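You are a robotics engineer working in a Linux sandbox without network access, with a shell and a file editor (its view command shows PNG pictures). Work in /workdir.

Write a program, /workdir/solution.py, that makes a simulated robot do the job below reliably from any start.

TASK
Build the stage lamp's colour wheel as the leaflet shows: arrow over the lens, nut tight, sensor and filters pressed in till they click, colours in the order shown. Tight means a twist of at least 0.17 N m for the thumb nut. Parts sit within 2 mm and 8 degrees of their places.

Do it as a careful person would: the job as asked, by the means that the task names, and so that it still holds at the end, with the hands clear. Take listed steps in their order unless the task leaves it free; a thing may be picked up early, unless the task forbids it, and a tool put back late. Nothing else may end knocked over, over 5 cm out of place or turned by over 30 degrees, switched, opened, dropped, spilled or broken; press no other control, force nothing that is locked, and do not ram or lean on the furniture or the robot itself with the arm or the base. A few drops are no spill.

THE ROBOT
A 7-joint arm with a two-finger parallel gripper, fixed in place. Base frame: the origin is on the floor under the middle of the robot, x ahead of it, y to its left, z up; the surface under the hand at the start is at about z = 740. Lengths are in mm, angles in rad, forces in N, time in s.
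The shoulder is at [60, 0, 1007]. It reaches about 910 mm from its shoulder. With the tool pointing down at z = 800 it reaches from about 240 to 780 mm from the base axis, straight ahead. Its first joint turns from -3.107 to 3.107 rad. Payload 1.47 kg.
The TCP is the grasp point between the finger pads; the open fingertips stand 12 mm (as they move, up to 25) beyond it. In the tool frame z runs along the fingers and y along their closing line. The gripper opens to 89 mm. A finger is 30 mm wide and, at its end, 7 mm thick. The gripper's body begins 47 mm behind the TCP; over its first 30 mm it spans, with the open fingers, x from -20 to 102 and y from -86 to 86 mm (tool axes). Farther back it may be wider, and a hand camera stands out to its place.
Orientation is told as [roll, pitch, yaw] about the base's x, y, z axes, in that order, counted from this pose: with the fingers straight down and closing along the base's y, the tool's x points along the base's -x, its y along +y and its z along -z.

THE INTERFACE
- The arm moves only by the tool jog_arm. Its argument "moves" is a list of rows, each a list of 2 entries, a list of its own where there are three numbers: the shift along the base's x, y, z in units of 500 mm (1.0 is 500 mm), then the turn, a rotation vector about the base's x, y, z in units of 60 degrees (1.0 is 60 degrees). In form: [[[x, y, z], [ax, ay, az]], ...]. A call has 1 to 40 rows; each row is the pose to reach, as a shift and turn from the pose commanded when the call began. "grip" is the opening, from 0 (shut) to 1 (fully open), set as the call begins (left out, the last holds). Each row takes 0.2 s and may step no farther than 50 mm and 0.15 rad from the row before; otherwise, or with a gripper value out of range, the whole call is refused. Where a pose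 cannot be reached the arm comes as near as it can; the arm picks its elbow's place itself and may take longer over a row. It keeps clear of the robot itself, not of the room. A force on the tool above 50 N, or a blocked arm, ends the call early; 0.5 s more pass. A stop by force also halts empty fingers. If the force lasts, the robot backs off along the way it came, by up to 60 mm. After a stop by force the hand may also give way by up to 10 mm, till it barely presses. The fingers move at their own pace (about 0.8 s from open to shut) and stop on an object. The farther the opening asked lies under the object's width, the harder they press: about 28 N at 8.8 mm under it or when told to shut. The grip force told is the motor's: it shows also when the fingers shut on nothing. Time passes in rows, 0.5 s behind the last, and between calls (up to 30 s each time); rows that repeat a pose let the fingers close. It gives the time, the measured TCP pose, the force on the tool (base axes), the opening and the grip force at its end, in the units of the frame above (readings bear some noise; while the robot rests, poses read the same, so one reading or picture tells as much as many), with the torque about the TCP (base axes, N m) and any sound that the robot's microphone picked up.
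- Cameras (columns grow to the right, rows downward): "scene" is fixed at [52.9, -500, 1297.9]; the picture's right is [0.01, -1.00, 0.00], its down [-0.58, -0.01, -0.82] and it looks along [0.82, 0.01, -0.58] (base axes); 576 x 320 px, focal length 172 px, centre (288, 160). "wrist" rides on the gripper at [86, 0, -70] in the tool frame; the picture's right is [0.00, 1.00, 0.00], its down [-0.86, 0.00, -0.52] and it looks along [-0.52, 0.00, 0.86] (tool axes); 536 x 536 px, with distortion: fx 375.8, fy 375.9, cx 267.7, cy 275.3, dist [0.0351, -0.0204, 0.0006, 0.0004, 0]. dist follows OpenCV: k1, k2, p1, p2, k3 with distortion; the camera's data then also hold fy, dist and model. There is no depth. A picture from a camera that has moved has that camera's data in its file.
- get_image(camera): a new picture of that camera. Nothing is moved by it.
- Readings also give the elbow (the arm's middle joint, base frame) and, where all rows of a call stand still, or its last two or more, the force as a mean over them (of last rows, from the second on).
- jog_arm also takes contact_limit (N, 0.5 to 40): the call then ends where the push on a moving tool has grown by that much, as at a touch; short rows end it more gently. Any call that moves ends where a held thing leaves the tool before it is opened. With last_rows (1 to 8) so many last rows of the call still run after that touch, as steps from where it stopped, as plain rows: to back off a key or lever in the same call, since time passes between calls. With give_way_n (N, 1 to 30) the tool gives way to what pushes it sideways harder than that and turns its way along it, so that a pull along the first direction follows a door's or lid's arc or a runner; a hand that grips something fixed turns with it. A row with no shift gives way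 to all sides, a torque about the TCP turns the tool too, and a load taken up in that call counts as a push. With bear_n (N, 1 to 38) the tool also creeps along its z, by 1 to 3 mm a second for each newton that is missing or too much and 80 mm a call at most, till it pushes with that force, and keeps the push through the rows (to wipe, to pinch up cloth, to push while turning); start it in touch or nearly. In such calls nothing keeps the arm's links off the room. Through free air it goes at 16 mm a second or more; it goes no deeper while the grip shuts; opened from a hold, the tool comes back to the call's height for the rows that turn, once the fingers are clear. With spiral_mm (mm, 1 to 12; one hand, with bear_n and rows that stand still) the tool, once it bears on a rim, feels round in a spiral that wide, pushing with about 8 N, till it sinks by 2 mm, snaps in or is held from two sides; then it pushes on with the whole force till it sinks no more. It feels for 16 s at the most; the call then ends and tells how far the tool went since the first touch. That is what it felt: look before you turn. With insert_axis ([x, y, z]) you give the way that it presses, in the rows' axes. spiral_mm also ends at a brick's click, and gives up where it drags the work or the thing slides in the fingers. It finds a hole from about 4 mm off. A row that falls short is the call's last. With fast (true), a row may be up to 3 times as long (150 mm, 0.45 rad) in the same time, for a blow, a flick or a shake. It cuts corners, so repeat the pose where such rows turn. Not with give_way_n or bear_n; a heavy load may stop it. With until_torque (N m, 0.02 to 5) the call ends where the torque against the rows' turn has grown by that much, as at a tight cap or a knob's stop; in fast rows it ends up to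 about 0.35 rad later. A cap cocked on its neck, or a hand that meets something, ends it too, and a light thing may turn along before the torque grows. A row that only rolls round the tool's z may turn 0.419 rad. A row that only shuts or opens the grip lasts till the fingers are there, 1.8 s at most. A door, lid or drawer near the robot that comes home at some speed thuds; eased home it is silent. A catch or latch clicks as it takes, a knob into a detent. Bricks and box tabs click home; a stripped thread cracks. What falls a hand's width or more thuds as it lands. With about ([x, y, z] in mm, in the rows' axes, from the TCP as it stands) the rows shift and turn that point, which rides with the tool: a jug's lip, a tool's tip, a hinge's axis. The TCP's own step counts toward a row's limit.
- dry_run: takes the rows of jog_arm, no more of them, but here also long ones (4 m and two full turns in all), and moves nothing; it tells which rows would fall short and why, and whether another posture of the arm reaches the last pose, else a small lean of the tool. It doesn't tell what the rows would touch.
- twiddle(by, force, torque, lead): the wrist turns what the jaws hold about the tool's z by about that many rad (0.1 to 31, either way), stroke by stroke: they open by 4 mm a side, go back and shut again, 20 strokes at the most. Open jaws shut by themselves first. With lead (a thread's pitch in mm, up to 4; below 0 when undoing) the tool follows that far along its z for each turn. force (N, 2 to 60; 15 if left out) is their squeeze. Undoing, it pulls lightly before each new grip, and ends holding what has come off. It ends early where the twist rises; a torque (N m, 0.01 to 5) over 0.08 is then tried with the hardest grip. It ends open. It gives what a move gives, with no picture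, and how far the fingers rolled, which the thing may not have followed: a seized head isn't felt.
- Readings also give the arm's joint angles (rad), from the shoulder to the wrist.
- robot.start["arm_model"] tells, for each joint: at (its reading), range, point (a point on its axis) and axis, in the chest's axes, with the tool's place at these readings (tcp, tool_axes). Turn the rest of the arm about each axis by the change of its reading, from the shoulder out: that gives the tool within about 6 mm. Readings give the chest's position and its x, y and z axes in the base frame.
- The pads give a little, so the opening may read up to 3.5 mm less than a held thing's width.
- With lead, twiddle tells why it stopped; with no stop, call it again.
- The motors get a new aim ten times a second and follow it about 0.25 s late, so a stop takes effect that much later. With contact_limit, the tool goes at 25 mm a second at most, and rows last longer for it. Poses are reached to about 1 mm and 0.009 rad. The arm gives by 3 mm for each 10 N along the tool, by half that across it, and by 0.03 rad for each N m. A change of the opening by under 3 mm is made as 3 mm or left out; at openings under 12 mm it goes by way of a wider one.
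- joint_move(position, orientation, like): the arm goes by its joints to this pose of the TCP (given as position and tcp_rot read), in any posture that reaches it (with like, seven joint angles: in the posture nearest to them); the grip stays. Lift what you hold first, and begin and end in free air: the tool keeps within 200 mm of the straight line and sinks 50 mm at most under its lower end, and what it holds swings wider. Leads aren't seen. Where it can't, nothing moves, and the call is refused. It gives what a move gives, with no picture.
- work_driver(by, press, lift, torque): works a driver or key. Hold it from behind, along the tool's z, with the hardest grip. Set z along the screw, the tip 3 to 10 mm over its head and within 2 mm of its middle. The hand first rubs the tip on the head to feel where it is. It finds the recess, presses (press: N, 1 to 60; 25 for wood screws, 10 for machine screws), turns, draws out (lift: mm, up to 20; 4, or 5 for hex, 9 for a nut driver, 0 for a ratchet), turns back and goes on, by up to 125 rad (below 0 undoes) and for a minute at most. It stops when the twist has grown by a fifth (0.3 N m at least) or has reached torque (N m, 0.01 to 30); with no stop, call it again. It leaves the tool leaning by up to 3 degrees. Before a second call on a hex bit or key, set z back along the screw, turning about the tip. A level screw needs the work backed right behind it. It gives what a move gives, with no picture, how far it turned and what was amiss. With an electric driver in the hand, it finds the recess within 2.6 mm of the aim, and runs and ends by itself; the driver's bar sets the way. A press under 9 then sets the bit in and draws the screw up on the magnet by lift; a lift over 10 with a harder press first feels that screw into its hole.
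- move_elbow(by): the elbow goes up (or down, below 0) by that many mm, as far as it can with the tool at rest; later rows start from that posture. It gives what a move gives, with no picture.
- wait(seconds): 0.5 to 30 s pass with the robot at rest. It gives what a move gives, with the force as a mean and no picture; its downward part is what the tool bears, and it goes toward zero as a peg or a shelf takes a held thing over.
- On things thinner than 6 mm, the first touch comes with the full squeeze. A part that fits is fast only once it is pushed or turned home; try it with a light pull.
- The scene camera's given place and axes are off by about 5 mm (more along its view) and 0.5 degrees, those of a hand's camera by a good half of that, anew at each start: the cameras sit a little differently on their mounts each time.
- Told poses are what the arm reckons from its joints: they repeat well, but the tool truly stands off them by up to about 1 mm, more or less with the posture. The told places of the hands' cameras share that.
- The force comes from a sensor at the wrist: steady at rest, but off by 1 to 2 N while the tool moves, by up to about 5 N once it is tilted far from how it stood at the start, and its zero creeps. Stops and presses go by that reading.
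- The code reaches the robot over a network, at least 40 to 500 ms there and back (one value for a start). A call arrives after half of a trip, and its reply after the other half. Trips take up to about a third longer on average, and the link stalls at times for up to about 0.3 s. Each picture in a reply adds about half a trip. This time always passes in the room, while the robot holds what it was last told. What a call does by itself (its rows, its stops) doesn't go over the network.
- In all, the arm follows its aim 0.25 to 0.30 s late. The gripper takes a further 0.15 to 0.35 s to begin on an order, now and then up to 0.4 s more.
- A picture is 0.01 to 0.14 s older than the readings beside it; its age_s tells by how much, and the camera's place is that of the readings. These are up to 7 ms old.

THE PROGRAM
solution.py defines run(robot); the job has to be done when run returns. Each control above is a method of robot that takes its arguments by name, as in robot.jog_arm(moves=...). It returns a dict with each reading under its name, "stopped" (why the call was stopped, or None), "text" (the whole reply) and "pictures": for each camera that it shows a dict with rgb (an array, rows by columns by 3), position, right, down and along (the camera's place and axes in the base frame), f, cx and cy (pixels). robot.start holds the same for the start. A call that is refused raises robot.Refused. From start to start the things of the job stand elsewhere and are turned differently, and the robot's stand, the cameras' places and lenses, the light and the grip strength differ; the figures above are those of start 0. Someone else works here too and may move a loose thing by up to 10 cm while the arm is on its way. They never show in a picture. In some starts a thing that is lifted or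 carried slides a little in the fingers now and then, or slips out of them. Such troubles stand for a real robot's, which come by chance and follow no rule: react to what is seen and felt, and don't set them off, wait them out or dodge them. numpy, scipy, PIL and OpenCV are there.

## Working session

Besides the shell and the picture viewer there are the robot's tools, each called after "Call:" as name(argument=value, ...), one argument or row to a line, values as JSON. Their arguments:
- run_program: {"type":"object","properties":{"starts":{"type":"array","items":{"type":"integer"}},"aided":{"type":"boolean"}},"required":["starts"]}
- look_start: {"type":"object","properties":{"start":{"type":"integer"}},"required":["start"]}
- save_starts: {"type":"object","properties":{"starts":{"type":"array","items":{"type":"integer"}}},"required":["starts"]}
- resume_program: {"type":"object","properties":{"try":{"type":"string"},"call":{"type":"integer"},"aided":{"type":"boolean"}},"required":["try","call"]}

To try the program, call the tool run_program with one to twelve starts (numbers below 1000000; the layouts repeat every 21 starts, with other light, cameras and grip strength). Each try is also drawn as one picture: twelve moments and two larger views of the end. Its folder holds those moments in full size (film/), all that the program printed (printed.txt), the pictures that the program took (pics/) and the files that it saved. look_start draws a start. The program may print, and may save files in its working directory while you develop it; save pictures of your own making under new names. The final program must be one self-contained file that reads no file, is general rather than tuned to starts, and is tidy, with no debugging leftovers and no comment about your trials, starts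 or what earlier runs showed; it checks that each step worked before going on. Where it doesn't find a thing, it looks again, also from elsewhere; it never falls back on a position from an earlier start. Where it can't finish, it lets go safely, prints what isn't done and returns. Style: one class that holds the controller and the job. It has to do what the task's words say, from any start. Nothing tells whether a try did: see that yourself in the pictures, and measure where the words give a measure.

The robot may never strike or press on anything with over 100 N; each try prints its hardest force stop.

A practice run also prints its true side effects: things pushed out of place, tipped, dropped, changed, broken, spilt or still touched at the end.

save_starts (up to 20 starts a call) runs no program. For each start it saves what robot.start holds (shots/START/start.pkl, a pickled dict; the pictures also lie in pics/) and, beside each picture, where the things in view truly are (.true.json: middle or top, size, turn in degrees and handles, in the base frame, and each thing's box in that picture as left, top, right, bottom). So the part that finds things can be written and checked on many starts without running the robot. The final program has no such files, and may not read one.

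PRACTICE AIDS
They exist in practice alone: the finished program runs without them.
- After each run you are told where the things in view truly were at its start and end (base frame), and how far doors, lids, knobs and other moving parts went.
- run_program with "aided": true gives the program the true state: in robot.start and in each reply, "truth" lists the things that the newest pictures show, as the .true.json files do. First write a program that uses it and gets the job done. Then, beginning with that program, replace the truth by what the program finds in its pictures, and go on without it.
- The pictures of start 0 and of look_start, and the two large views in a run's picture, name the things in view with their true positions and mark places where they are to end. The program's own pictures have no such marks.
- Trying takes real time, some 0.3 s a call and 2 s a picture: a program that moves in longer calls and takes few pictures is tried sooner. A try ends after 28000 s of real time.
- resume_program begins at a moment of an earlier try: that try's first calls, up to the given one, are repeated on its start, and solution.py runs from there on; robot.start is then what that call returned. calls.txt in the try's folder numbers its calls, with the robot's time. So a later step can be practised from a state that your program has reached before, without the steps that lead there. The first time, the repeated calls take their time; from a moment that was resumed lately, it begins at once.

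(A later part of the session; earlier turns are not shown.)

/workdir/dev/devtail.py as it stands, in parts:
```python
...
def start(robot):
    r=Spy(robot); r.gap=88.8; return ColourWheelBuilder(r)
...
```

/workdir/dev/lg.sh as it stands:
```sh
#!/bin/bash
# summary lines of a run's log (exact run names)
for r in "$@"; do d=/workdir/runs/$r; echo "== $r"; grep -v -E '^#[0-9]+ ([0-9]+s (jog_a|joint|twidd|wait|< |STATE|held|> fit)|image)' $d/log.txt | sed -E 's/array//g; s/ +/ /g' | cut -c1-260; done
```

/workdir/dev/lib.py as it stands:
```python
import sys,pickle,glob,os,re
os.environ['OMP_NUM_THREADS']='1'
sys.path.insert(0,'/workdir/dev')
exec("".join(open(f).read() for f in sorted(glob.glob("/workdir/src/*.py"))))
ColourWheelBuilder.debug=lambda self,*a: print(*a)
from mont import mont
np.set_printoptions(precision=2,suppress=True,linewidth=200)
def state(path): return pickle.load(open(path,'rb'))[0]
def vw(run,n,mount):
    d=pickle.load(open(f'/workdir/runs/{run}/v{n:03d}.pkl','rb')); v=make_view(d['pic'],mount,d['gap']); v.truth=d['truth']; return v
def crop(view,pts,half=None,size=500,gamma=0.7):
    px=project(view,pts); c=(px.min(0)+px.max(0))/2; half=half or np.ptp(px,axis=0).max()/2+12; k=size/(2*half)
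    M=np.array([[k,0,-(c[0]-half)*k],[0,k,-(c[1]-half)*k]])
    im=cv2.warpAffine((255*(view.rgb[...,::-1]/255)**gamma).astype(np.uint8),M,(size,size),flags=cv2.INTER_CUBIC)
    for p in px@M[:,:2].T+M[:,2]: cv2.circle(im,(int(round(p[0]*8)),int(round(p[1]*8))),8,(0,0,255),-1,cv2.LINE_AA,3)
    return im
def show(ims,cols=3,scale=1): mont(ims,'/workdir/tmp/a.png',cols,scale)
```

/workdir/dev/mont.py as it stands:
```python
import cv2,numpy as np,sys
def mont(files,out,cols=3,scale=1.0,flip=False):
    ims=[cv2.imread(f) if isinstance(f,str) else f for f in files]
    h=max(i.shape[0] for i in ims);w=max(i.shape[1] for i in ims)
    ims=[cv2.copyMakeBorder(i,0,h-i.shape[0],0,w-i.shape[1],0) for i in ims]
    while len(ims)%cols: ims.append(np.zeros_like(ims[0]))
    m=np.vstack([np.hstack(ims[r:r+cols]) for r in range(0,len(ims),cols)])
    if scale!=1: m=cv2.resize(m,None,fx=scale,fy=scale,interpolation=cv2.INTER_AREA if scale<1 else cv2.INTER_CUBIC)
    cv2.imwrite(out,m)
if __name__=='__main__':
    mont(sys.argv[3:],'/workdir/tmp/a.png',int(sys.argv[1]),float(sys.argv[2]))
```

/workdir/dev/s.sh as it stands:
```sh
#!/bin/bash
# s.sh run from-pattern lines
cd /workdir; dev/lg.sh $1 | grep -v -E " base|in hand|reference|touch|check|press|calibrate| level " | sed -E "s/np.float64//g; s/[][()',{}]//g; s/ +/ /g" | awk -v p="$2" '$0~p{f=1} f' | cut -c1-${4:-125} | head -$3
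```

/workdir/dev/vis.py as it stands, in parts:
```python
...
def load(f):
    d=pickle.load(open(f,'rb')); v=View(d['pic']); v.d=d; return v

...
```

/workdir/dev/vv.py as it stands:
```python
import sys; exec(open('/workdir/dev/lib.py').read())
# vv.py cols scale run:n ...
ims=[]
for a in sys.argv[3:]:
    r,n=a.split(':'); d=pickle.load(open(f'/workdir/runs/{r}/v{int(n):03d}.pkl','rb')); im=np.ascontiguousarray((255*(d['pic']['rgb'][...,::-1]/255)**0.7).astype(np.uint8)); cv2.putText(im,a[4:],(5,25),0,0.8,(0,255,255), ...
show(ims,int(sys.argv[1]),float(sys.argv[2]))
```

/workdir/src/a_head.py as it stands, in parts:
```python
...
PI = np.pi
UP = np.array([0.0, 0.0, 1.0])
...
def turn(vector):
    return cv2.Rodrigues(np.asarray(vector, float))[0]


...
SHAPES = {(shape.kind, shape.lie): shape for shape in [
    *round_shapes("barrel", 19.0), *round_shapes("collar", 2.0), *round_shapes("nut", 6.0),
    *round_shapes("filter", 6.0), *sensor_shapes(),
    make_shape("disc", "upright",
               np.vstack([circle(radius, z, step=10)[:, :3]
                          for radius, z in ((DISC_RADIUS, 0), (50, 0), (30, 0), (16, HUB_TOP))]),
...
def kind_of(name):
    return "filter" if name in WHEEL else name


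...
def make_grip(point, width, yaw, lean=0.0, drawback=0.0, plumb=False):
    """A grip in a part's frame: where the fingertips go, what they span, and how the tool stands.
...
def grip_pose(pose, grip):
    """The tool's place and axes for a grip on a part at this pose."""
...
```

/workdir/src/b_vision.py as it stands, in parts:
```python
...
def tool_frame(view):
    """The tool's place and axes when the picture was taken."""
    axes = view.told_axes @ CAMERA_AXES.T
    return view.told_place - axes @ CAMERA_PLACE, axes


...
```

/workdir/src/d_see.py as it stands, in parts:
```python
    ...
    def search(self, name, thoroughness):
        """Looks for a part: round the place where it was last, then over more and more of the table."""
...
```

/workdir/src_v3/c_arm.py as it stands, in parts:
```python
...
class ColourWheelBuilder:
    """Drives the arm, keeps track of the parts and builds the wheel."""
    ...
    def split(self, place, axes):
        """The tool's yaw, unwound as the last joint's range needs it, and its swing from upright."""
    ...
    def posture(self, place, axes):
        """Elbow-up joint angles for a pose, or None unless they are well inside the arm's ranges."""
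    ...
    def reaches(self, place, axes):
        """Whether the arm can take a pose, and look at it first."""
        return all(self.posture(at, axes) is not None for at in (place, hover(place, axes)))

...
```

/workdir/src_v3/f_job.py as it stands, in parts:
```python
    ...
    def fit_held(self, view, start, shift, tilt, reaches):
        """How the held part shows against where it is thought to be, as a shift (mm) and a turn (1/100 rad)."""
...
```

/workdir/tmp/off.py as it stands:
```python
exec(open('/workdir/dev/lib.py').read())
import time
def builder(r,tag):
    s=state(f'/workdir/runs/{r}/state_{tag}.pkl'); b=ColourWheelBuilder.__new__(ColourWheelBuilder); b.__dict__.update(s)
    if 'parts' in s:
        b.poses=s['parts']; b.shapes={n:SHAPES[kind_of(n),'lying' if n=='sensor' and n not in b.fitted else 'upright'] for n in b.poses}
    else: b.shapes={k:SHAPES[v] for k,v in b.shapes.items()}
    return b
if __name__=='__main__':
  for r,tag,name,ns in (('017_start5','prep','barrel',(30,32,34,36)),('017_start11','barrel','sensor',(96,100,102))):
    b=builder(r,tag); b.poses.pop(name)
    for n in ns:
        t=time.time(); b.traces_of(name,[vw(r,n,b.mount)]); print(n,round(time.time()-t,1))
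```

```bash
cd /workdir && dev/s.sh 034_start34 "fit" 75 150; echo; dev/s.sh 034_start42 "fit disc" 22 150
```

```text
(no output)
```

```bash
cd /workdir && cat dev/lg.sh dev/cut.sh; for r in 49 51 52 45; do echo "== $r"; dev/lg.sh 034_start$r | grep -B7 -A3 MISHAP | sed -E "s/np.float64//g; s/[][()',{}]//g; s/ +/ /g" | cut -c1-150; done
```

```text
#!/bin/bash
# summary lines of a run's log (exact run names)
for r in "$@"; do d=/workdir/runs/$r; echo "== $r"; grep -v -E '^#[0-9]+ ([0-9]+s (jog_a|joint|twidd|wait|< |STATE|held|> fit)|image)' $d/log.txt | sed -E 's/array//g; s/ +/ /g' | cut -c1-260; done
#!/bin/bash
# cut.sh run from to
awk -v a=$2 -v b=$3 '{n=substr($1,2)+0; if(n>=a&&n<=b)print}' /workdir/runs/$1/log.txt | sed -E "s/stopped in row ([0-9]+): ([^;{]{0,45})[^{]*(\{.stopped[^}]*\})?/STOP\1 \2/; s/'contact_limit'/lim/; s/jog_a/j/" | cut -c1-${4:-200}
== 49
#129 230s in hand -0. -0.03 0.75
#129 230s SLID 0. -0.03 0.04 0.1 0.18 0.03 0.75 False
#129 230s base 535.96 199.93 740.66 4.71 0.73
#133 239s touch disc 0.26 0.25 14.8 
#135 242s touch disc 0.06 -0.15 14.1 
#137 254s spiral -2.44 -0.65 -1.2 
#141 258s check disc -2.36 -0.53 0. -0.01 0.76 disc
#141 258s MISHAP the disc is not seen in its place
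#143 261s > search disc
#150 270s level disc 1 0.78 532.7 199.6 795.9 4.7 upright
#150 270s examined disc 0.78 532.74 199.61 795.86 4.7 upright 0.07 531.91 199.09 838.79 4.75 0.02 -0.64 upright 0.07 532.21 200.46 833.5 4.68 -0.45 0.
#153 279s base 390.02 217.63 740.66 5.14 0.27
#153 279s MISHAP the motor plate is not where it was
#158 288s > search disc
#165 295s level disc 1 0.73 532.7 199.7 795.9 4.7 upright
#165 295s examined disc 0.73 532.73 199.66 795.86 4.7 upright 0.31 532.9 199.92 800.9 4.71 -0.09 -0.09 upright 0.08 532.49 197.56 834. 4.74 0.01 0.64 
--
#235 432s base 534.45 198.78 795.86 4.7 0.86
#240 441s touch collar -0.13 0.4 -0.2 
#242 442s base 534.18 198.8 795.86 4.7 0.81
#242 442s centre 0.21 0.39 -0. 0. 0.93
#246 446s base 534.33 198.93 795.86 4.7 0.83
#246 446s check collar 0.37 -0.65 -0. 0. 0.89 collar
#249 451s locate nut 1.07 697.53 182.41 740.66 -0. upright
#252 456s MISHAP the fingers missed the nut
#254 459s > search nut
#261 467s level nut 10 1.0 684.8 133.3 740.7 0. upright 0.56 684.7 133.2 740.7 0. inverted 0.55 686.1 134.7 740.7 3.8 lying
#261 467s examined nut 1.0 684.85 133.26 740.66 0. upright 0.56 684.73 133.2 740.66 0. inverted 0.55 686.06 134.68 740.66 3.82 lying
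== 51
#59 116s > tip_up sensor
#62 120s locate sensor 1.02 570.12 -177.48 740.06 1.66 lying 0.36 570.57 -179.8 740.06 1.52 on edge
#65 125s > set_down
#69 133s set down 0.45 0.01 0.1 
#71 135s > tip_up sensor
#74 139s locate sensor 1.06 509.06 -159.36 740.06 2.8 lying 0.35 506.55 -158.39 740.06 2.66 on edge
#78 145s > set_down
#80 149s MISHAP the hand did not get where it was sent
#80 149s > set_down
#85 156s > search sensor
#92 163s level sensor 16 0.9 454. -144.8 740.1 2.8 lying 0.62 436.1 -138.3 740.1 5.9 lying 0.49 447.8 -154.8 740.1 1.2 upright
--
#92 163s > tip_up sensor
#95 172s locate sensor 0.87 454.96 -144.68 740.06 2.79 lying
#99 177s > set_down
#103 184s set down 0.4 -0.77 0.3 
#105 187s > tip_up sensor
#108 190s locate sensor 1.06 509.48 -160.45 740.06 2.8 lying 0.39 507.06 -159.27 740.06 2.66 on edge
#111 195s > set_down
#113 200s MISHAP the hand did not get where it was sent
#113 200s > set_down
#121 218s > search sensor
#128 224s level sensor 16 0.93 453.4 -144. 740.1 2.8 lying 0.6 435.5 -137.3 740.1 5.9 lying 0.51 462. -147.2 740.1 9.1 lying
== 52
#328 614s check pink -0.11 -0.09 -0. 0. 0.93 pink
#331 618s locate purple 0.99 633.37 -268.89 739.78 0. upright 0.54 632.09 -268.27 739.78 0. inverted
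#335 622s reference 0.06 0.2 0.15 0. 0.19 0. 0.84
#338 627s in hand -0.32 -0.02 0.21
#338 627s SLID -1.04 -0.07 -1.44 -0.04 5.78 0. 0.82 True
#338 627s base 552.48 203.04 794.98 2.83 0.9
#342 633s touch purple -0.41 -0.28 1.17
#348 639s MISHAP the purple is not felt in its place
#350 641s > search purple
#357 648s level purple 38 0.52 597.2 171.3 799. 1.2 lying 0.51 596.9 179.4 795. 1.2 lying 0.5 598.3 181.8 795. 4. lying
#357 648s examined purple 0.74 593.58 171.98 799.29 0. -0.66 0.39 upright 0.71 599.68 183.33 792.48 1.21 0.56 -0.26 lying 0.65 600.62 184.44 791.99 4.
== 45
== 034_start45
#25 49s calibrate 382.88 68.4 740.26 5.35 1.61 -0.39 1.49 -1.63 1.43 0.54 0.91 0.93 0.86 0.9 
#28 61s locate barrel 0.99 554.73 104.2 740.26 -0. upright 0.66 554.59 104.13 740.26 -0. inverted
#32 65s reference 0.24 -0.31 -1.27 0. 0.47 0. 0.99
#34 67s MISHAP the barrel slipped out of the fingers
#36 70s > search barrel
#43 76s level barrel 4 1.0 553. 109. 740.3 -0. upright 0.71 553.1 109.2 740.3 -0. inverted
#43 76s examined barrel 1.0 553.03 108.99 740.26 -0. upright 0.71 553.06 109.18 740.26 -0. inverted
#46 84s locate barrel 0.99 553.14 109.39 740.26 -0. upright 0.66 553.01 109.34 740.26 -0. inverted
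#49 89s MISHAP the fingers missed the barrel
#54 96s > search barrel
#61 102s level barrel 6 1.0 579.8 54.8 740.3 -0. upright 0.65 579.9 54.7 740.3 -0. inverted 0.46 439.3 99.5 749.3 -0. upright
#61 102s examined barrel 1.0 579.85 54.8 740.26 -0. upright 0.65 579.92 54.66 740.26 -0. inverted 0.46 439.33 99.5 749.26 -0. upright
--
#96 158s locate sensor 0.96 649.85 -180.17 740.26 2.85 lying 0.57 646. -181.86 740.26 2.85 on edge
#99 162s > set_down
#104 172s set down 0.23 -0.25 1.52
#109 177s locate sensor 1.07 529.71 -160.66 740.26 5.95 upright 1.0 529.71 -160.66 740.26 2.81 upright
#113 182s reference -0.92 0.39 -1.05 0. 0.18 -0.47 0.69
#116 185s in hand 0.17 0.04 0.58
#116 185s SLID 0.59 0.31 -1.82 0. -3.84 0.16 0.97 True
#116 185s MISHAP the sensor sits askew in the fingers
#116 185s > set_down
#119 192s set down -0.01 -0.26 1.99
#123 197s > search sensor
```

```bash
cd /workdir && dev/s.sh 034_start34 "#" 70 150; echo; dev/s.sh 034_start42 "disc" 14 150
```

```text
#48 118s locate barrel 0.97 348.48 8.92 740.28 -0. upright 0.66 348.33 8.87 740.28 -0. inverted
#51 122s MISHAP the fingers missed the barrel
#53 125s > search barrel
#60 130s examined barrel 0.35 464.72 170.43 795.48 -0.03 lying 0.34 470.32 167.67 799.52 -0.07 -0.06 -0.17 lying 0.34 467.59 166.64 803.67 4.7 -0.03 -
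#76 179s examined barrel 0.49 469.91 195.79 785.28 -0.04 0.55 0.07 lying 0.48 468.91 180.13 788.69 -0.01 -0.37 -0.03 lying 0.48 459.67 187.66 798.34 1
#82 199s examined barrel 0.57 743.31 502.89 740.28 1.06 lying 0.53 740.49 503.8 740.28 -0. upright 0.52 739.53 508.26 740.28 1.59 lying
#109 279s examined barrel 0.39 467.81 163.89 804.51 4.69 0.02 -0.01 lying 0.36 466.47 171.7 795.48 4.68 lying 0.35 465.83 166.95 799.16 4.7 0.14 0.08 
#115 293s examined barrel 0.55 466.87 175.44 782.69 4.66 -0.27 -0.09 lying 0.51 475.17 177.39 783.77 4.69 -0.12 -0.61 lying 0.51 466.88 183.71 795.48 
#115 293s > tip_up barrel
#115 293s > bring_near barrel
#118 311s locate barrel 0.8 743.76 504.37 740.28 0.35 lying 0.69 744.01 504.39 740.28 3.48 lying
#118 311s > tip_up barrel
#118 311s > bring_near barrel
#120 315s locate barrel 0.6 742.63 504.58 740.28 6.37 lying 0.5 741.73 504.7 740.28 3.23 lying
#120 315s > tip_up barrel
#120 315s > bring_near barrel
#123 318s locate barrel 0.68 740.83 508.45 740.28 6.1 lying 0.59 740.57 508.49 740.28 9.2 lying
#123 318s > tip_up barrel
#123 318s > bring_near barrel
#123 318s MISHAP the barrel cannot be reached
#128 327s > search barrel
#135 335s examined barrel 0.61 742.01 503.38 740.28 3.53 lying 0.61 741.32 505.85 740.28 1.67 lying 0.57 742.69 503.28 740.28 3.19 lying
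#151 386s examined barrel 0.48 469.49 186.44 789.67 3.15 0. -0.1 lying 0.48 471.38 188.88 795.48 3.1 lying 0.48 468.46 189.22 795.48 0.04 lying
#157 402s examined barrel 0.51 464.6 177.97 783.27 1.63 0.17 0.1 lying 0.49 467.14 181.53 795.48 1.48 lying 0.48 466.58 181.86 795.48 3.16 lying
#183 476s examined barrel 0.36 470.53 165.58 800.6 1.53 0.17 -0.19 lying 0.36 467.86 162.72 804.69 1.55 0.03 -0.04 lying 0.34 465.17 167.58 797.94 4.7
#189 492s examined barrel 0.47 785.02 466.97 740.28 1.04 lying 0.38 780.66 472.19 740.28 3.67 lying 0.37 775.46 457.82 740.28 0.72 lying
#189 492s > tip_up barrel
#189 492s > bring_near barrel
#192 505s locate barrel 0.78 740.97 505.05 740.28 3.15 lying 0.71 740.44 505.31 740.28 6.26 lying
#192 505s > tip_up barrel
#192 505s > bring_near barrel
#195 509s locate barrel 0.71 741.21 507.79 740.28 3.03 lying 0.55 741.26 507.84 740.28 6.18 lying
#200 517s MISHAP the fingers missed the barrel
#205 526s > search barrel
#212 534s examined barrel 0.58 737.85 502.49 742.15 4.67 -0.01 0.38 lying 0.56 745.36 503.14 740.28 4.73 lying 0.54 733.07 504.38 746.99 4.78 0.18 0.6
#228 585s examined barrel 0.47 470.4 195.8 785.22 -0.05 0.55 0.04 lying 0.46 473.53 179.02 795.48 1.55 lying 0.45 471.1 182.71 793.35 -0.02 -0.33 -0.0
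#234 601s examined barrel 0.53 468.07 183.82 795.48 1.56 lying 0.49 463.7 172.82 791.91 3.18 -0.02 0.17 lying 0.45 471.37 211.55 797.3 -0. -0.25 -0.12
#260 675s examined barrel 0.38 460.65 203.45 740.28 1.56 lying 0.36 467.3 163.43 804.48 1.56 -0.01 -0.01 lying 0.34 455.29 178.29 804.49 4.65 -0.07 0.
#266 690s examined barrel 0.35 834.83 -92.77 751.1 1.62 -0.11 -0.57 lying 0.35 906.77 -110.23 740.28 0. upright 0.33 836.62 -81.04 768.94 1.35 0.23 -0
#266 690s > tip_up barrel
#266 690s > bring_near barrel
#266 690s MISHAP the barrel cannot be reached
#271 705s > search barrel
#278 712s examined barrel 0.58 744.12 503.18 740.28 4.56 lying 0.57 742.17 503.27 740.28 3.54 lying 0.56 740.18 506.82 740.28 3.14 lying
#294 768s examined barrel 0.48 469.24 178.75 795.48 3.13 lying 0.44 465.33 184.62 792.79 3.09 -0.18 0.16 lying 0.44 459.46 193.63 807.82 1.55 0.01 0.6
#300 785s examined barrel 0.49 462.88 176.7 796.92 4.66 -0.27 0.23 lying 0.48 466.44 185.45 791.4 4.65 0.29 -0.03 lying 0.48 457.01 186.98 801.92 4.64
#326 860s examined barrel 0.32 474.17 205.37 740.28 1.57 lying 0.31 474.32 209.39 740.28 4.71 lying 0.31 465.82 160.19 800.49 3.13 -0.51 0.01 lying
#332 874s examined barrel 0.45 915.2 -153.71 740.28 1.55 lying 0.39 909.42 -110.39 740.28 -0. upright 0.37 908.24 -150.63 742.12 1.7 0.11 0.43 lying
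#332 874s > tip_up barrel
#332 874s > bring_near barrel
#332 874s MISHAP the barrel cannot be reached
#337 890s > search barrel
#344 898s examined barrel 0.51 742.69 502.55 740.28 3.7 lying 0.5 741.79 501.97 740.28 0. upright 0.48 741.65 502.03 740.28 0. inverted
#360 949s examined barrel 0.48 469.16 178.9 795.48 3.11 lying 0.47 477.87 178.95 795.48 3.13 lying 0.45 462.07 184.82 795.19 1.64 0.15 0.57 lying
#366 963s examined barrel 0.49 459.96 197.65 796.59 1.59 0.16 0.09 lying 0.48 466.95 180.88 795.48 1.48 lying 0.47 466.3 181.34 795.48 3.13 lying
#392 1037s examined barrel 0.35 465.49 166.66 798.68 4.7 0.13 0.09 lying 0.34 469.55 164.43 806.6 1.54 0.16 -0.13 lying 0.33 467.91 163.6 804.58 4.7 0
#398 1053s examined barrel 0.39 914.78 -149.16 740.28 4.67 lying 0.34 899.21 -110.96 753.96 0. -0.02 1.01 upright 0.32 910.14 -128.5 755.85 -0. -0.86 
#398 1053s > tip_up barrel
#398 1053s > bring_near barrel
#401 1065s locate barrel 0.67 742.44 507.1 740.28 3.71 lying 0.57 742.41 507.34 740.28 6.9 lying
#405 1073s > set_down
#408 1080s MISHAP the barrel slipped out of the fingers
#413 1088s > search barrel
#420 1095s examined barrel 0.57 538.42 400.13 740.28 1.61 lying 0.53 538.91 400.37 740.28 2.34 lying 0.53 538.52 400.33 740.28 5.43 lying
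#436 1142s examined barrel 0.54 532.68 397.94 740.28 6.19 lying 0.5 531.74 396.92 740.28 0. inverted 0.49 578.52 374.82 740.28 4.52 lying
#442 1157s examined barrel 0.59 532.28 398.56 740.28 6.17 lying 0.51 553.13 347.38 740.28 0.54 lying 0.49 460.17 192.11 795.48 -0.05 lying
#468 1228s examined barrel 0.35 464.66 167.94 799.28 4.72 0.2 0.11 lying 0.34 469.85 167.03 798.97 4.68 0.13 -0.16 lying 0.33 464.51 166.83 798.38 1.5
#474 1245s examined barrel 0.39 894.6 -102.57 764.16 0. 0.03 0.96 upright 0.34 826.89 -83.77 747.87 1.54 0.57 -0.05 lying 0.33 832.89 -86.01 747.1 1.4
#474 1245s > tip_up barrel
#474 1245s > bring_near barrel

#118 184s > bring_near disc
#122 194s locate disc 0.83 739.33 517.48 740.09 6.21 upright
#125 199s MISHAP the fingers missed the disc
#127 201s > search disc
#134 208s examined disc 0.8 806.4 496.74 740.09 6.22 upright 0.19 807.41 498.28 753.13 6.31 -0.22 -0.03 upright 0.12 799.94 493.32 790.1 6.28 -0.51 -0
#134 208s > bring_near disc
#134 208s MISHAP the disc cannot be reached
#139 229s > search disc
#146 237s examined disc 0.78 806.36 496.68 740.09 6.21 upright 0.14 806.6 494.16 779.54 6.14 0.47 0.42 upright 0.13 801.05 490.59 792.02 6.11 -0.48 0.
#155 251s > bring_near disc
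#155 251s MISHAP the disc cannot be reached
#160 276s > search disc
#167 285s examined disc 0.78 806.39 496.59 740.09 6.21 upright 0.14 799.9 490.12 793.5 6.12 -0.48 0.51 upright 0.1 805.11 494.31 780.24 6.16 0.44 0.45
#194 328s > bring_near disc
```

```bash
cd /workdir && dev/cut.sh 034_start49 120 141 210; echo; dev/cut.sh 034_start51 76 81 260;  echo; dev/cut.sh 034_start52 338 349 200
```

```text
#120 217s j6 {'grip': 0.55} p[450.1, 440.9, 841.9] r[0.002, 0.0, -2.3] F[0.7, 0.6, -0.2] gap 48.0/0.1 q[ 0.8  0.5  0.   1.7 -0.   0.9  0. ]   
#121 image
#121 217s locate disc [(0.86, array([450.72, 441.41, 740.66,   3.11]), 'upright')]
#122 219s j2  p[450.8, 442.6, 789.8] r[-0.002, 0.002, -2.3] F[0.3, 0.0, 0.0] gap 48.0/0.1 q[ 0.8  0.6  0.   1.7 -0.   0.8  0. ]   
#123 220s j1  p[450.6, 441.6, 790.7] r[-0.002, 0.002, -2.3] F[0.2, 0.0, 0.0] gap 48.0/0.1 q[ 0.8  0.6  0.   1.7 -0.   0.8  0. ]   
#124 222s j5 {lim: 5} p[450.1, 441.1, 773.1] r[-0.002, 0.002, -2.3] F[0.0, 0.0, 0.0] gap 48.0/0.1 q[ 0.8  0.6  0.   1.7 -0.   0.8  0. ]   
#125 224s j1 {'grip': 0.25} p[451.0, 441.1, 773.4] r[-0.002, 0.002, -2.3] F[-0.7, -0.3, 2.3] gap 31.6/24.8 q[ 0.8  0.6  0.   1.7 -0.   0.8  0. ]   
#126 image
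#126 224s reference [ 0.24  0.   -1.22  0.   -0.06 -0.  ] 0.97
#127 226s j1  p[451.4, 440.4, 802.8] r[-0.002, 0.002, -2.302] F[0.2, -0.2, -1.3] gap 31.6/25.0 q[ 0.8  0.6  0.   1.7 -0.   0.8  0. ]   
#128 230s j14  p[608.6, 138.7, 922.6] r[-0.004, 0.0, -0.703] F[0.4, -0.2, -1.4] gap 31.6/25.2 q[ 0.1  0.4  0.2  1.7 -0.1  1.1 -2.1]   
#129 image
#129 230s in hand [-0.   -0.03] 0.75
#129 230s SLID [ 0.   -0.03  0.04  0.1   0.18  0.03] 0.75 False
#129 230s base [535.96 199.93 740.66   4.71] 0.73
#130 232s j3  p[535.7, 200.4, 922.9] r[-0.002, 0.003, -0.7] F[0.1, -0.2, -1.6] gap 31.6/25.0 q[ 0.2  0.2  0.3  1.9 -0.1  1.  -2. ]   
#131 233s j2  p[535.9, 199.9, 871.1] r[-0.002, 0.002, -0.7] F[-0.1, -0.3, -1.3] gap 31.6/24.9 q[ 0.2  0.3  0.2  2.  -0.1  0.9 -2. ]   
#132 238s j20 {lim: 3} p[536.3, 200.1, 843.3] r[-0.003, 0.003, -0.7] F[-0.6, -0.8, -0.4] gap 31.6/25.3 q[ 0.2  0.3  0.2  2.  -0.1  0.8 -2. ] STOP20 the force on the tool changed by as much as w 
#133 239s wait {'seconds': 0.5} p[536.3, 200.2, 843.4] r[-0.003, 0.003, -0.7] F[-0.7, -1.1, -0.5] gap 31.6/24.8 q[ 0.2  0.3  0.2  2.  -0.1  0.8 -2. ]   
#133 239s touch disc [ 0.26  0.25 14.8 ]
#134 240s j12 {lim: 6} p[536.0, 199.9, 842.4] r[-0.003, 0.003, -0.7] F[-0.3, -0.3, -1.7] gap 31.6/24.9 q[ 0.2  0.3  0.2  2.  -0.1  0.8 -2. ] STOP4 the force on the tool changed by as much as w 
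#135 242s wait {'seconds': 0.5} p[536.1, 199.8, 842.7] r[-0.003, 0.003, -0.7] F[-0.5, -0.5, -1.4] gap 31.6/25.1 q[ 0.2  0.3  0.2  2.  -0.1  0.8 -2. ]   
#135 242s touch disc [ 0.06 -0.15 14.1 ]
#136 253s j5 {'bear_n': 6, 'spiral_mm': 3} p[533.5, 199.3, 827.4] r[0.002, 0.003, -0.707] F[1.0, -1.0, 0.4] gap 31.6/24.9 q[ 0.2  0.3  0.2  2.  -0.1  0.8 -2. ] STOP5 it sank and bears again, or is held from two
#137 254s j1  p[533.6, 199.3, 827.4] r[0.002, 0.004, -0.698] F[0.6, -0.5, 0.5] gap 31.6/25.1 q[ 0.2  0.3  0.3  2.  -0.1  0.8 -2. ]   
#137 254s spiral [-2.44 -0.65 -1.2 ] 
#138 255s j1 {'grip': 0.5} p[533.5, 199.3, 827.4] r[0.002, 0.004, -0.698] F[0.0, -0.3, 0.0] gap 44.0/0.1 q[ 0.2  0.3  0.2  2.  -0.1  0.8 -2. ]   
#139 256s j2  p[532.9, 199.2, 915.7] r[0.002, 0.004, -0.698] F[0.1, -0.2, -0.5] gap 44.0/0.1 q[ 0.1  0.2  0.3  2.  -0.1  1.  -2. ]   
#140 258s j1 {'grip': 0.79} p[533.3, 199.4, 916.2] r[0.002, 0.004, -0.698] F[0.1, -0.2, 0.1] gap 70.0/0.0 q[ 0.1  0.2  0.3  2.  -0.1  1.  -2. ]   
#141 image
#141 258s check disc [-2.36 -0.53  0.   -0.01] 0.76 disc
#141 258s MISHAP the disc is not seen in its place

#76 141s j1  p[486.8, -151.5, 785.9] r[0.004, 0.96, 2.803] F[-0.4, 0.5, -0.3] gap 34.0/0.0 q[-2.8 -0.8  2.4  2.8 -0.2 -1.2  0.6]   
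#77 143s j5 {lim: 5} p[486.5, -151.2, 767.8] r[0.003, 0.962, 2.803] F[-0.4, 0.3, -0.3] gap 34.0/0.0 q[-2.7 -0.9  2.4  2.7 -0.2 -1.3  0.6]   
#78 145s j1 {'grip': 0.09} p[486.6, -151.0, 767.9] r[0.003, 0.962, 2.803] F[-0.5, 0.5, 0.0] gap 18.0/24.4 q[-2.7 -0.9  2.4  2.7 -0.2 -1.3  0.6]   
#78 145s > set_down
#79 146s j1  p[486.4, -151.8, 791.1] r[0.004, 0.96, 2.803] F[-0.3, 0.4, -0.2] gap 18.0/24.9 q[-2.7 -0.8  2.3  2.8 -0.2 -1.2  0.6]   
#80 149s j13  p[504.5, -163.1, 815.7] r[0.003, -0.314, 2.788] F[-0.1, 0.2, -0.7] gap 18.0/24.7 q[-3.1 -1.3  1.9  1.1 -2.1 -1.7  2.6]  {'out of reach, approached as far as the arm can': 'row 11 (row 11: joint 1, 6 at its end (1 is at the shoulder); short by 3.0
#80 149s MISHAP the hand did not get where it was sent
#80 149s > set_down
#81 150s j3  p[503.7, -162.5, 815.1] r[0.004, -0.319, 2.789] F[0.1, -0.2, -0.4] gap 18.0/25.2 q[-3.1 -1.3  1.9  1.1 -2.1 -1.7  2.6]  {'out of reach, approached as far as the arm can': 'row 1 (row 1: joint 1, 6 at its end (1 is at the shoulder); short by 9.0 mm

#338 image
#338 627s in hand [-0.32 -0.02] 0.21
#338 627s SLID [-1.04 -0.07 -1.44 -0.04  5.78  0.  ] 0.82 True
#338 627s base [552.48 203.04 794.98   2.83] 0.9
#339 628s j1  p[600.2, 180.7, 881.9] r[0.002, -0.054, -2.052] F[0.5, -0.1, -0.2] gap 28.0/22.1 q[ 0.2  0.4  0.2  1.7 -0.2  1.1 -0.7]   
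#340 629s j2  p[599.8, 181.7, 835.1] r[0.003, -0.056, -2.052] F[0.0, 0.7, 0.3] gap 28.0/22.1 q[ 0.2  0.5  0.2  1.7 -0.2  0.9 -0.6]   
#341 632s j9 {lim: 3} p[599.3, 181.0, 825.5] r[0.002, -0.058, -2.052] F[-0.3, -0.2, -0.1] gap 28.0/22.3 q[ 0.2  0.5  0.2  1.7 -0.2  0.9 -0.6] STOP9 the force on the tool changed by as much as w 
#342 633s wait {'seconds': 0.5} p[599.5, 181.2, 825.8] r[0.002, -0.056, -2.052] F[0.0, 0.0, -0.1] gap 28.0/22.6 q[ 0.2  0.5  0.2  1.7 -0.2  0.9 -0.6]   
#342 633s touch purple [-0.41 -0.28  1.17]
#343 634s j1 {'grip': 0.39} p[599.4, 181.1, 825.7] r[0.002, -0.056, -2.052] F[0.0, 0.4, -0.3] gap 34.5/0.0 q[ 0.2  0.5  0.2  1.7 -0.2  0.9 -0.6]   
#344 635s j1  p[599.5, 181.5, 840.5] r[0.002, -0.056, -2.052] F[-0.2, 0.0, -0.1] gap 34.5/0.0 q[ 0.2  0.5  0.2  1.7 -0.2  1.  -0.6]   
#345 636s j1 {'grip': 0.15} p[600.0, 181.4, 841.1] r[0.002, -0.056, -2.052] F[-1.3, 0.3, 1.0] gap 13.5/0.4 q[ 0.2  0.5  0.2  1.7 -0.2  1.  -0.6]   
#346 637s j1  p[597.9, 178.7, 840.9] r[0.002, -0.056, -2.052] F[0.0, 0.2, 0.1] gap 13.2/0.1 q[ 0.2  0.5  0.2  1.7 -0.2  1.  -0.6]   
#347 638s j7 {lim: 3} p[598.2, 178.9, 841.0] r[0.002, -0.056, -2.052] F[-0.4, 0.1, 0.6] gap 13.5/0.2 q[ 0.2  0.5  0.2  1.7 -0.2  1.  -0.6] STOP3 the force on the tool changed by as much as w 
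#348 639s wait {'seconds': 0.5} p[598.2, 179.0, 841.0] r[0.002, -0.056, -2.052] F[-0.2, 0.3, 0.5] gap 13.2/0.9 q[ 0.2  0.5  0.2  1.7 -0.2  1.  -0.6]   
#348 639s MISHAP the purple is not felt in its place
#349 640s j1 {'grip': 0.24} p[598.1, 179.0, 840.9] r[0.002, -0.056, -2.052] F[-0.1, 0.2, -0.3] gap 21.2/0.1 q[ 0.2  0.5  0.2  1.7 -0.2  1.  -0.6]   
```

```bash
cd /workdir && python3 - <<'E'
import pickle,glob,re,os
import numpy as np
def tr(run,n,name):
    d=pickle.load(open(f'/workdir/runs/{run}/v{n:03d}.pkl','rb'))
    return [(x['centre'],x['tilt']) for x in d['truth'] or [] if name in x['name']]
for f in sorted(glob.glob('runs/034_start34/v*.pkl'))[:32]:
    n=int(f[-7:-4]); t=tr('034_start34',n,'barrel')
    if t: print(n,t,end='; ')
print()
for n in (331,335,338,353,355): 
    try: print(n,tr('034_start52',n,'purple'))
    except Exception as e: print(n,e)
s=pickle.load(open('shots/3/start.pkl','rb')); print(s['arm_model']['range'], s['arm_model']['at'])
E
echo; grep -h "SLID.*True" runs/0{17,19,22,34}_*/log.txt | wc -l; grep -c "SLID.*True" runs/0{19,22,34}_*/log.txt | grep -v ":0" | tr '\n' ' '; grep -h "SLID.*True" runs/0{19,22,34}_*/log.txt | cut -c1-90
python3 - <<'E'
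import glob,re
for f in sorted(glob.glob('/workdir/runs/0[23][2349]_*/log.txt')):
    odd=[]
    for l in open(f):
        m=re.search(r'^#(\d+).* q\[([^\]]*)\]',l)
        if m:
            q=[float(x) for x in m[2].split()]
            if abs(q[2])>1.0: odd.append((int(m[1]),q))
    if odd: print(f[14:25],len(odd),odd[0],odd[-1][0], max(abs(q[2]) for _,q in odd))
E
```

```text
6 [([348.0, 9.0, 755.0], 0)]; 8 [([348.0, 9.0, 755.0], 0)]; 24 [([348.0, 9.0, 755.0], 0)]; 26 [([348.0, 9.0, 755.0], 0)]; 39 [([348.0, 9.0, 755.0], 0)]; 42 [([348.0, 9.0, 755.0], 0)]; 48 [([348.0, 9.0, 755.0], 0)]; 86 [([251.0, -7.0, 755.0], 0)]; 
331 [([634.0, -269.0, 747.0], 0)]
335 [([634.0, -270.0, 747.0], 0)]
338 [([594.0, 171.0, 863.0], 0)]
353 [([598.0, 176.0, 804.0], 43)]
355 [([598.0, 176.0, 804.0], 43)]
[[-3.05433, 3.05433], [-2.02458, 2.05949], [-3.05433, 3.05433], [-0.05236, 3.15905], [-3.05433, 3.05433], [-1.65806, 3.10669], [-3.05433, 3.05433]] [-1.37584, 0.0452, 0.60039, 1.81078, -0.02653, 1.29381, 2.37243]

11
runs/019_start8/log.txt:1 runs/019_start9/log.txt:1 runs/022_start11/log.txt:1 runs/022_start14/log.txt:1 runs/022_start18/log.txt:1 runs/022_start19/log.txt:1 runs/034_start45/log.txt:2 runs/034_start50/log.txt:1 runs/034_start52/log.txt:1 runs/034_start6/log.txt:1 #79 142s SLID [-1.24 -0.71  2.04 -0.08  2.8  -0.37] 0.85 True
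#210 480s SLID [ 1.42 -0.   -2.28 -0.11  0.6   0.  ] 0.88 True
#107 199s SLID [ 0.33 -0.73  1.03 -0.12  3.44  0.03] 0.89 True
#403 1024s SLID [ 0.37  0.78  1.81  0.06 -2.49 -1.13] 0.9 True
#173 278s SLID [ 1.18  0.02  1.11 -0.05  2.17  0.  ] 0.99 True
#90 162s SLID [-0.22 -0.37  1.54 -0.06  3.58 -0.09] 0.85 True
#116 185s SLID [ 0.59  0.31 -1.82  0.   -3.84  0.16] 0.97 True
#193 322s SLID [ 0.09  0.02  5.17 -0.27  0.66 -2.1 ] 0.99 True
#38 72s SLID [ 0.58 -0.05  4.3   0.09  0.91 -0.  ] 0.98 True
#338 627s SLID [-1.04 -0.07 -1.44 -0.04  5.78  0.  ] 0.82 True
#162 242s SLID [-0.03 -0.02  6.19  0.45  0.64  2.91] 0.75 True
022_start15 370 (1, [-1.7, -0.8, 1.1, 2.1, 0.7, 1.5, 2.3]) 442 2.4
022_start16 7 (57, [1.2, 0.4, -1.2, 2.7, -0.4, -0.8, 0.5]) 139 1.3
023_start23 14 (1, [-1.8, -0.8, 1.1, 2.1, 0.7, 1.5, 2.3]) 186 2.3
023_start27 18 (146, [-0.6, 0.3, 1.2, 2.6, -3.0, 0.5, 2.8]) 191 1.2
023_start30 21 (1, [-1.8, -0.8, 1.1, 2.1, 0.7, 1.5, 2.3]) 49 2.4
023_start33 53 (37, [-1.2, 0.4, 1.5, 2.3, -0.5, 0.9, -0.9]) 139 2.5
029_start25 8 (180, [-0.1, 1.5, 1.2, 1.1, -0.3, 0.6, -1.2]) 188 1.2
029_start26 48 (224, [-0.7, 0.0, 1.1, 2.4, -0.0, 0.7, 0.8]) 561 2.4
029_start28 1 (499, [-0.5, 0.4, 1.1, 2.0, -0.4, 1.0, -0.6]) 499 1.1
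029_start29 174 (1, [-1.7, -0.8, 1.1, 2.1, 0.7, 1.5, 2.3]) 259 2.6
029_start31 18 (240, [-0.8, -0.2, 1.9, 2.1, 0.6, 0.2, -0.5]) 269 2.3
029_start32 54 (1, [1.4, 1.1, -2.1, 2.1, 0.9, 1.7, 2.3]) 70 2.5
029_start34 4 (154, [2.7, -0.8, -2.1, 2.0, -0.0, 0.4, -1.2]) 158 2.1
033_start29 22 (435, [-0.3, 0.4, 1.1, 2.5, -2.9, 0.5, 2.6]) 480 1.2
034_start34 9 (121, [1.3, 1.4, -1.1, 1.1, 0.7, 0.4, 0.6]) 549 1.2
034_start42 110 (1, [-1.9, -0.9, 1.1, 2.1, 0.8, 1.5, 2.1]) 138 2.4
034_start46 99 (112, [-0.9, 0.5, 1.6, 2.6, -1.6, 0.3, 1.2]) 442 2.4
034_start51 62 (51, [-1.1, -0.5, 1.2, 2.8, 0.7, 0.7, -0.4]) 267 2.5
034_start6/ 1 (1, [1.7, -0.7, -1.1, 2.1, -0.6, 1.5, -2.3]) 1 1.1
```

```bash
cd /workdir && cat > tmp/t5.py <<'E'
exec(open('/workdir/dev/lib.py').read())
# true in-hand shift for SLID events
for f in sorted(glob.glob('/workdir/runs/0[123]*/log.txt')):
    run=f.split('/')[3]; L=open(f).read().split('\n'); name=None; ref=None
    for l in L:
        m=re.search(r'locate (\w+)',l)
        if m: name=m[1]
        if ' reference ' in l: ref=int(l.split()[0][1:])
        if 'SLID' in l and l.endswith('True') and ref:
            n=int(l.split()[0][1:]); out=[]
            for k in (ref,n):
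                try: v=vw(run,k,np.zeros(6))
                except Exception: break
                T=[x for x in v.truth or [] if name in x['name']]
                if not T: break
                p,a=tool_frame(v); out.append(((np.array(T[0]['centre'])-p)@a,T[0]['tilt']))
            if len(out)==2: print(run,name,l.split('SLID')[1][:48],'true',out[1][0]-out[0][0],out[0][1],out[1][1])
E
python3 tmp/t5.py; python3 dev/vv.py 3 1 034_start52:335 034_start52:338 034_start34:86
```

```text
019_start8 sensor  [-1.24 -0.71  2.04 -0.08  2.8  -0.37] 0.85 True true [ 0.22 -0.01  0.27] 0 0
019_start9 yellow  [ 1.42 -0.   -2.28 -0.11  0.6   0.  ] 0.88 True true [ 0.44 -0.19  0.5 ] 0 0
022_start11 sensor  [ 0.33 -0.73  1.03 -0.12  3.44  0.03] 0.89 True true [-0.05  0.5   0.19] 0 0
022_start14 sensor  [ 0.37  0.78  1.81  0.06 -2.49 -1.13] 0.9 True true [-1.51 -0.71  2.55] 1 1
022_start18 nut  [ 1.18  0.02  1.11 -0.05  2.17  0.  ] 0.99 True true [-0.44 -0.03  2.63] 0 0
022_start19 sensor  [-0.22 -0.37  1.54 -0.06  3.58 -0.09] 0.85 True true [ 0.67  0.29 -0.08] 0 0
023_start30 barrel  [ 0.51 -0.02  3.83  0.12  1.18 -0.  ] 0.99 True true [-0.94  0.43  3.89] 0 0
029_start31 collar  [-0.66 -0.   -2.28  0.07 -0.11 -0.  ] 0.97 True true [ 0.42  0.36 -2.49] 180 180
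034_start45 sensor  [ 0.59  0.31 -1.82  0.   -3.84  0.16] 0.97 True true [ 0.18 -0.29 -0.47] 0 0
034_start45 disc  [ 0.09  0.02  5.17 -0.27  0.66 -2.1 ] 0.99 True true [-0.53 -0.16  5.07] 0 0
034_start50 barrel  [ 0.58 -0.05  4.3   0.09  0.91 -0.  ] 0.98 True true [-0.7   0.    4.19] 0 0
034_start52 purple  [-1.04 -0.07 -1.44 -0.04  5.78  0.  ] 0.82 True true [-1.16 -0.01 -3.39] 0 0
034_start6 disc  [-0.03 -0.02  6.19  0.45  0.64  2.91] 0.75 True true [-2.16  0.64  6.  ] 0 1
```

View /workdir/tmp/a.png

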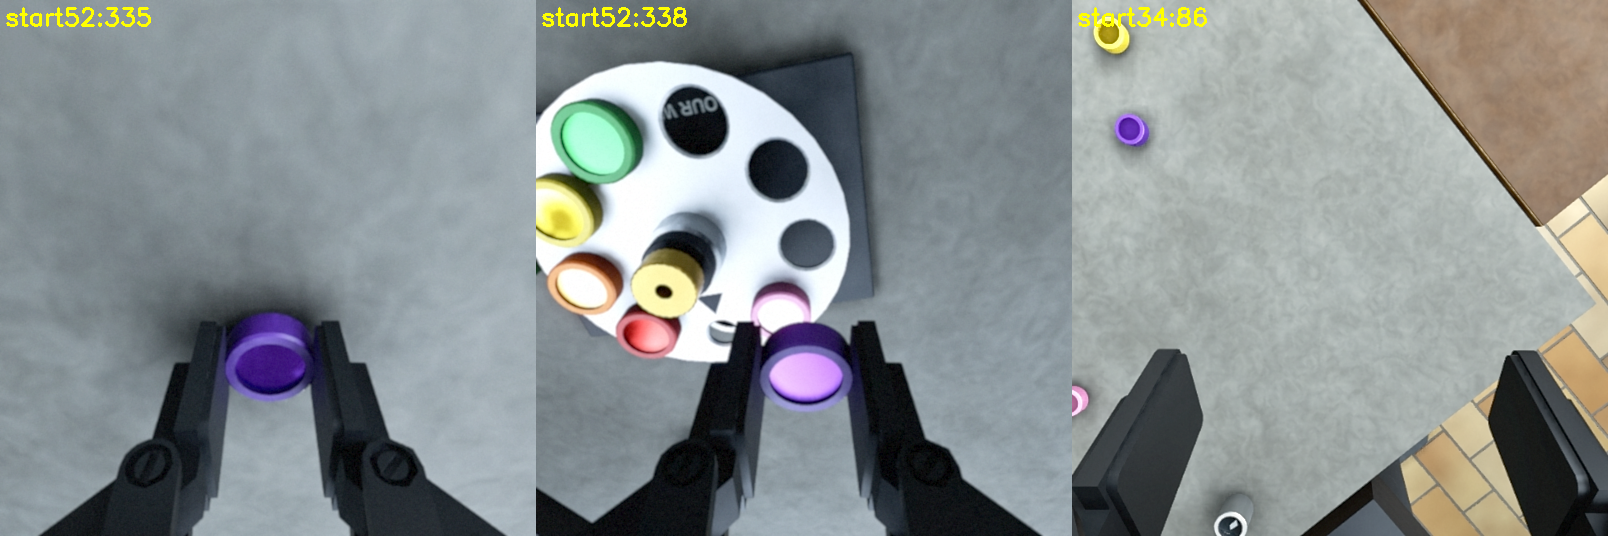

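```bash
cd /workdir && cat > tmp/t6.py <<'E'
exec(open('/workdir/dev/lib.py').read())
b=ColourWheelBuilder.__new__(ColourWheelBuilder); tot=0
for f in sorted(glob.glob('/workdir/runs/0[123]*/log.txt')):
    run=f.split('/')[3]
    if int(run[:3])<19: continue
    L=open(f).read().split('\n'); name=None; ref=None
    for i,l in enumerate(L):
        m=re.search(r'locate (\w+)',l)
        if m: name=m[1]
        if ' reference ' in l: ref=int(l.split()[0][1:])
        if 'SLID' in l and ref:
            n=int(l.split()[0][1:])
            try: vs=[vw(run,k,np.zeros(6)) for k in (ref,n)]
            except Exception: continue
            T=[[x for x in v.truth or [] if name in x['name']] for v in vs]
            if not all(T) or T[0][0]['tilt']>20: continue
            sh=SHAPES[kind_of(name),'upright']; loc=[(np.array(t[0]['centre'])-tool_frame(v)[0])@tool_frame(v)[1] for t,v in zip(T,vs)]
            p,a=tool_frame(vs[0]); yaw=np.radians(T[0][0].get('turn',T[0][0].get('turned',0)))
            own=a.T@turn(UP*yaw)
            if name=='sensor':
                k=np.round(np.arctan2(own[1,0],own[0,0])/(PI/2))*PI/2; own=turn(UP*k)@np.diag([1,-1,-1.])
            b.held=SimpleNamespace(name=name,origin=loc[0]*[1,0,1]+[0,0,sh.top/2],axes=own); b.shapes={name:sh}
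            l0,s0=b.fit_held(vs[0],np.zeros(6),(1.5,1,0.7),0.3,(8,5,3,2))
            l1,s1=b.fit_held(vs[1],l0,(1,1,1e-3),1e-3,(4,2.5,2))
            l2,s2=max((b.fit_held(vs[1],l0+[x,0,z,0,0,0],(2,1,2),1e-3,(10,6,4,2.5,2)) for x,z in ((0,0),(4,0),(-4,0),(0,4),(0,-4),(8,0),(-8,0),(0,8))),key=lambda f:f[1])
            d=(l2-l0)[:3]; t=loc[1]-loc[0]; tot+=1
            if s2>s1+0.1 or np.linalg.norm(d)>1.5 or np.linalg.norm(t)>1.8 or s2<0.6: print(run,name,'ref %.2f first %.2f best %.2f'%(s0,s1,s2),d,'true',t)
print(tot)
E
python3 tmp/t6.py; cat > tmp/t7.py <<'E'
exec(open('/workdir/tmp/off.py').read().split("if __name__")[0])
b=builder('034_start34','prep')
for r in (130,150,170,190,210,250):
    out=[]
    for yaw,lean in ((PI,0),(PI+1.5,0),(PI+2.2,0.3),(PI+2.4,0.5)):
        pl,ax=grip_pose(np.array([60+r,0,740,0.]),make_grip((0,0,19),34,yaw,lean)); q=b.posture(pl,ax)
        out.append((b.reaches(pl,ax),None if q is None else q.round(1)[[1,3,5]].tolist()))
    print(r,out)
for r in range(820,900,10):
    print(r,[b.reaches(*grip_pose(np.array([60+r,0,740,0.]),make_grip((0,0,1),0,PI,lean))) for lean in (0.5,0.7,0.85,1.0,1.15)])
E
python3 tmp/t7.py
```

```text
019_start1 disc ref 0.20 first 0.17 best 0.55 [-0.86 -1.43  4.58] true [ 0.14 -2.54 -0.35]
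019_start8 sensor ref 0.78 first 0.63 best 0.83 [-0.52 -0.72  0.62] true [ 0.22 -0.01  0.27]
019_start9 yellow ref 0.66 first 0.53 best 0.90 [ 1.48  0.02 -2.58] true [ 0.44 -0.19  0.5 ]
022_start11 sensor ref 0.69 first 0.58 best 0.73 [ 1.1  -0.54 -1.19] true [-0.05  0.5   0.19]
022_start13 disc ref 0.45 first 0.43 best 0.43 [-0.   -0.02 -0.  ] true [ 1.81  0.82 -0.25]
022_start14 sensor ref 0.85 first 0.52 best 0.87 [-0.19  0.77  3.1 ] true [-1.51 -0.71  2.55]
022_start18 nut ref 0.96 first 0.69 best 0.97 [-0.42 -0.04  2.46] true [-0.44 -0.03  2.63]
022_start19 sensor ref 0.70 first 0.63 best 0.82 [ 2.14  0.12 -2.03] true [ 0.67  0.29 -0.08]
023_start30 barrel ref 0.42 first 0.23 best 0.96 [-4.83  0.41 12.23] true [-0.94  0.43  3.89]
029_start22 disc ref 0.29 first 0.26 best 0.60 [-3.43  1.92  2.12] true [ 0.33  1.06 -0.31]
034_start45 sensor ref 0.83 first 0.58 best 0.81 [-1.98 -0.41  2.66] true [ 0.18 -0.29 -0.47]
034_start45 disc ref 0.64 first 0.16 best 0.70 [0.07 0.   5.12] true [-0.53 -0.16  5.07]
034_start49 disc ref 0.16 first 0.13 best 0.18 [0.96 0.32 2.16] true [ 0.33  0.94 -0.29]
034_start50 barrel ref 0.20 first 0.31 best 0.49 [9.28 0.64 1.51] true [-0.7   0.    4.19]
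034_start52 purple ref 0.81 first 0.23 best 0.96 [ 0.23 -0.07 -4.24] true [-1.16 -0.01 -3.39]
034_start6 disc ref 0.07 first 0.09 best 0.42 [ 4.48 -0.45  6.39] true [-2.16  0.64  6.  ]
18
130 [(False, None), (False, None), (False, None), (False, None)]
150 [(False, None), (False, None), (False, None), (False, None)]
170 [(False, None), (False, None), (False, None), (False, None)]
190 [(False, None), (False, None), (False, None), (False, None)]
210 [(False, None), (False, None), (False, None), (False, None)]
250 [(False, None), (False, None), (True, [-0.2, 2.8, 0.7]), (False, None)]
820 [True, True, True, True, True]
830 [False, True, True, True, True]
840 [False, True, True, True, True]
850 [False, True, True, True, True]
860 [False, False, True, True, True]
870 [False, False, True, True, True]
880 [False, False, False, True, True]
890 [False, False, False, False, False]
```

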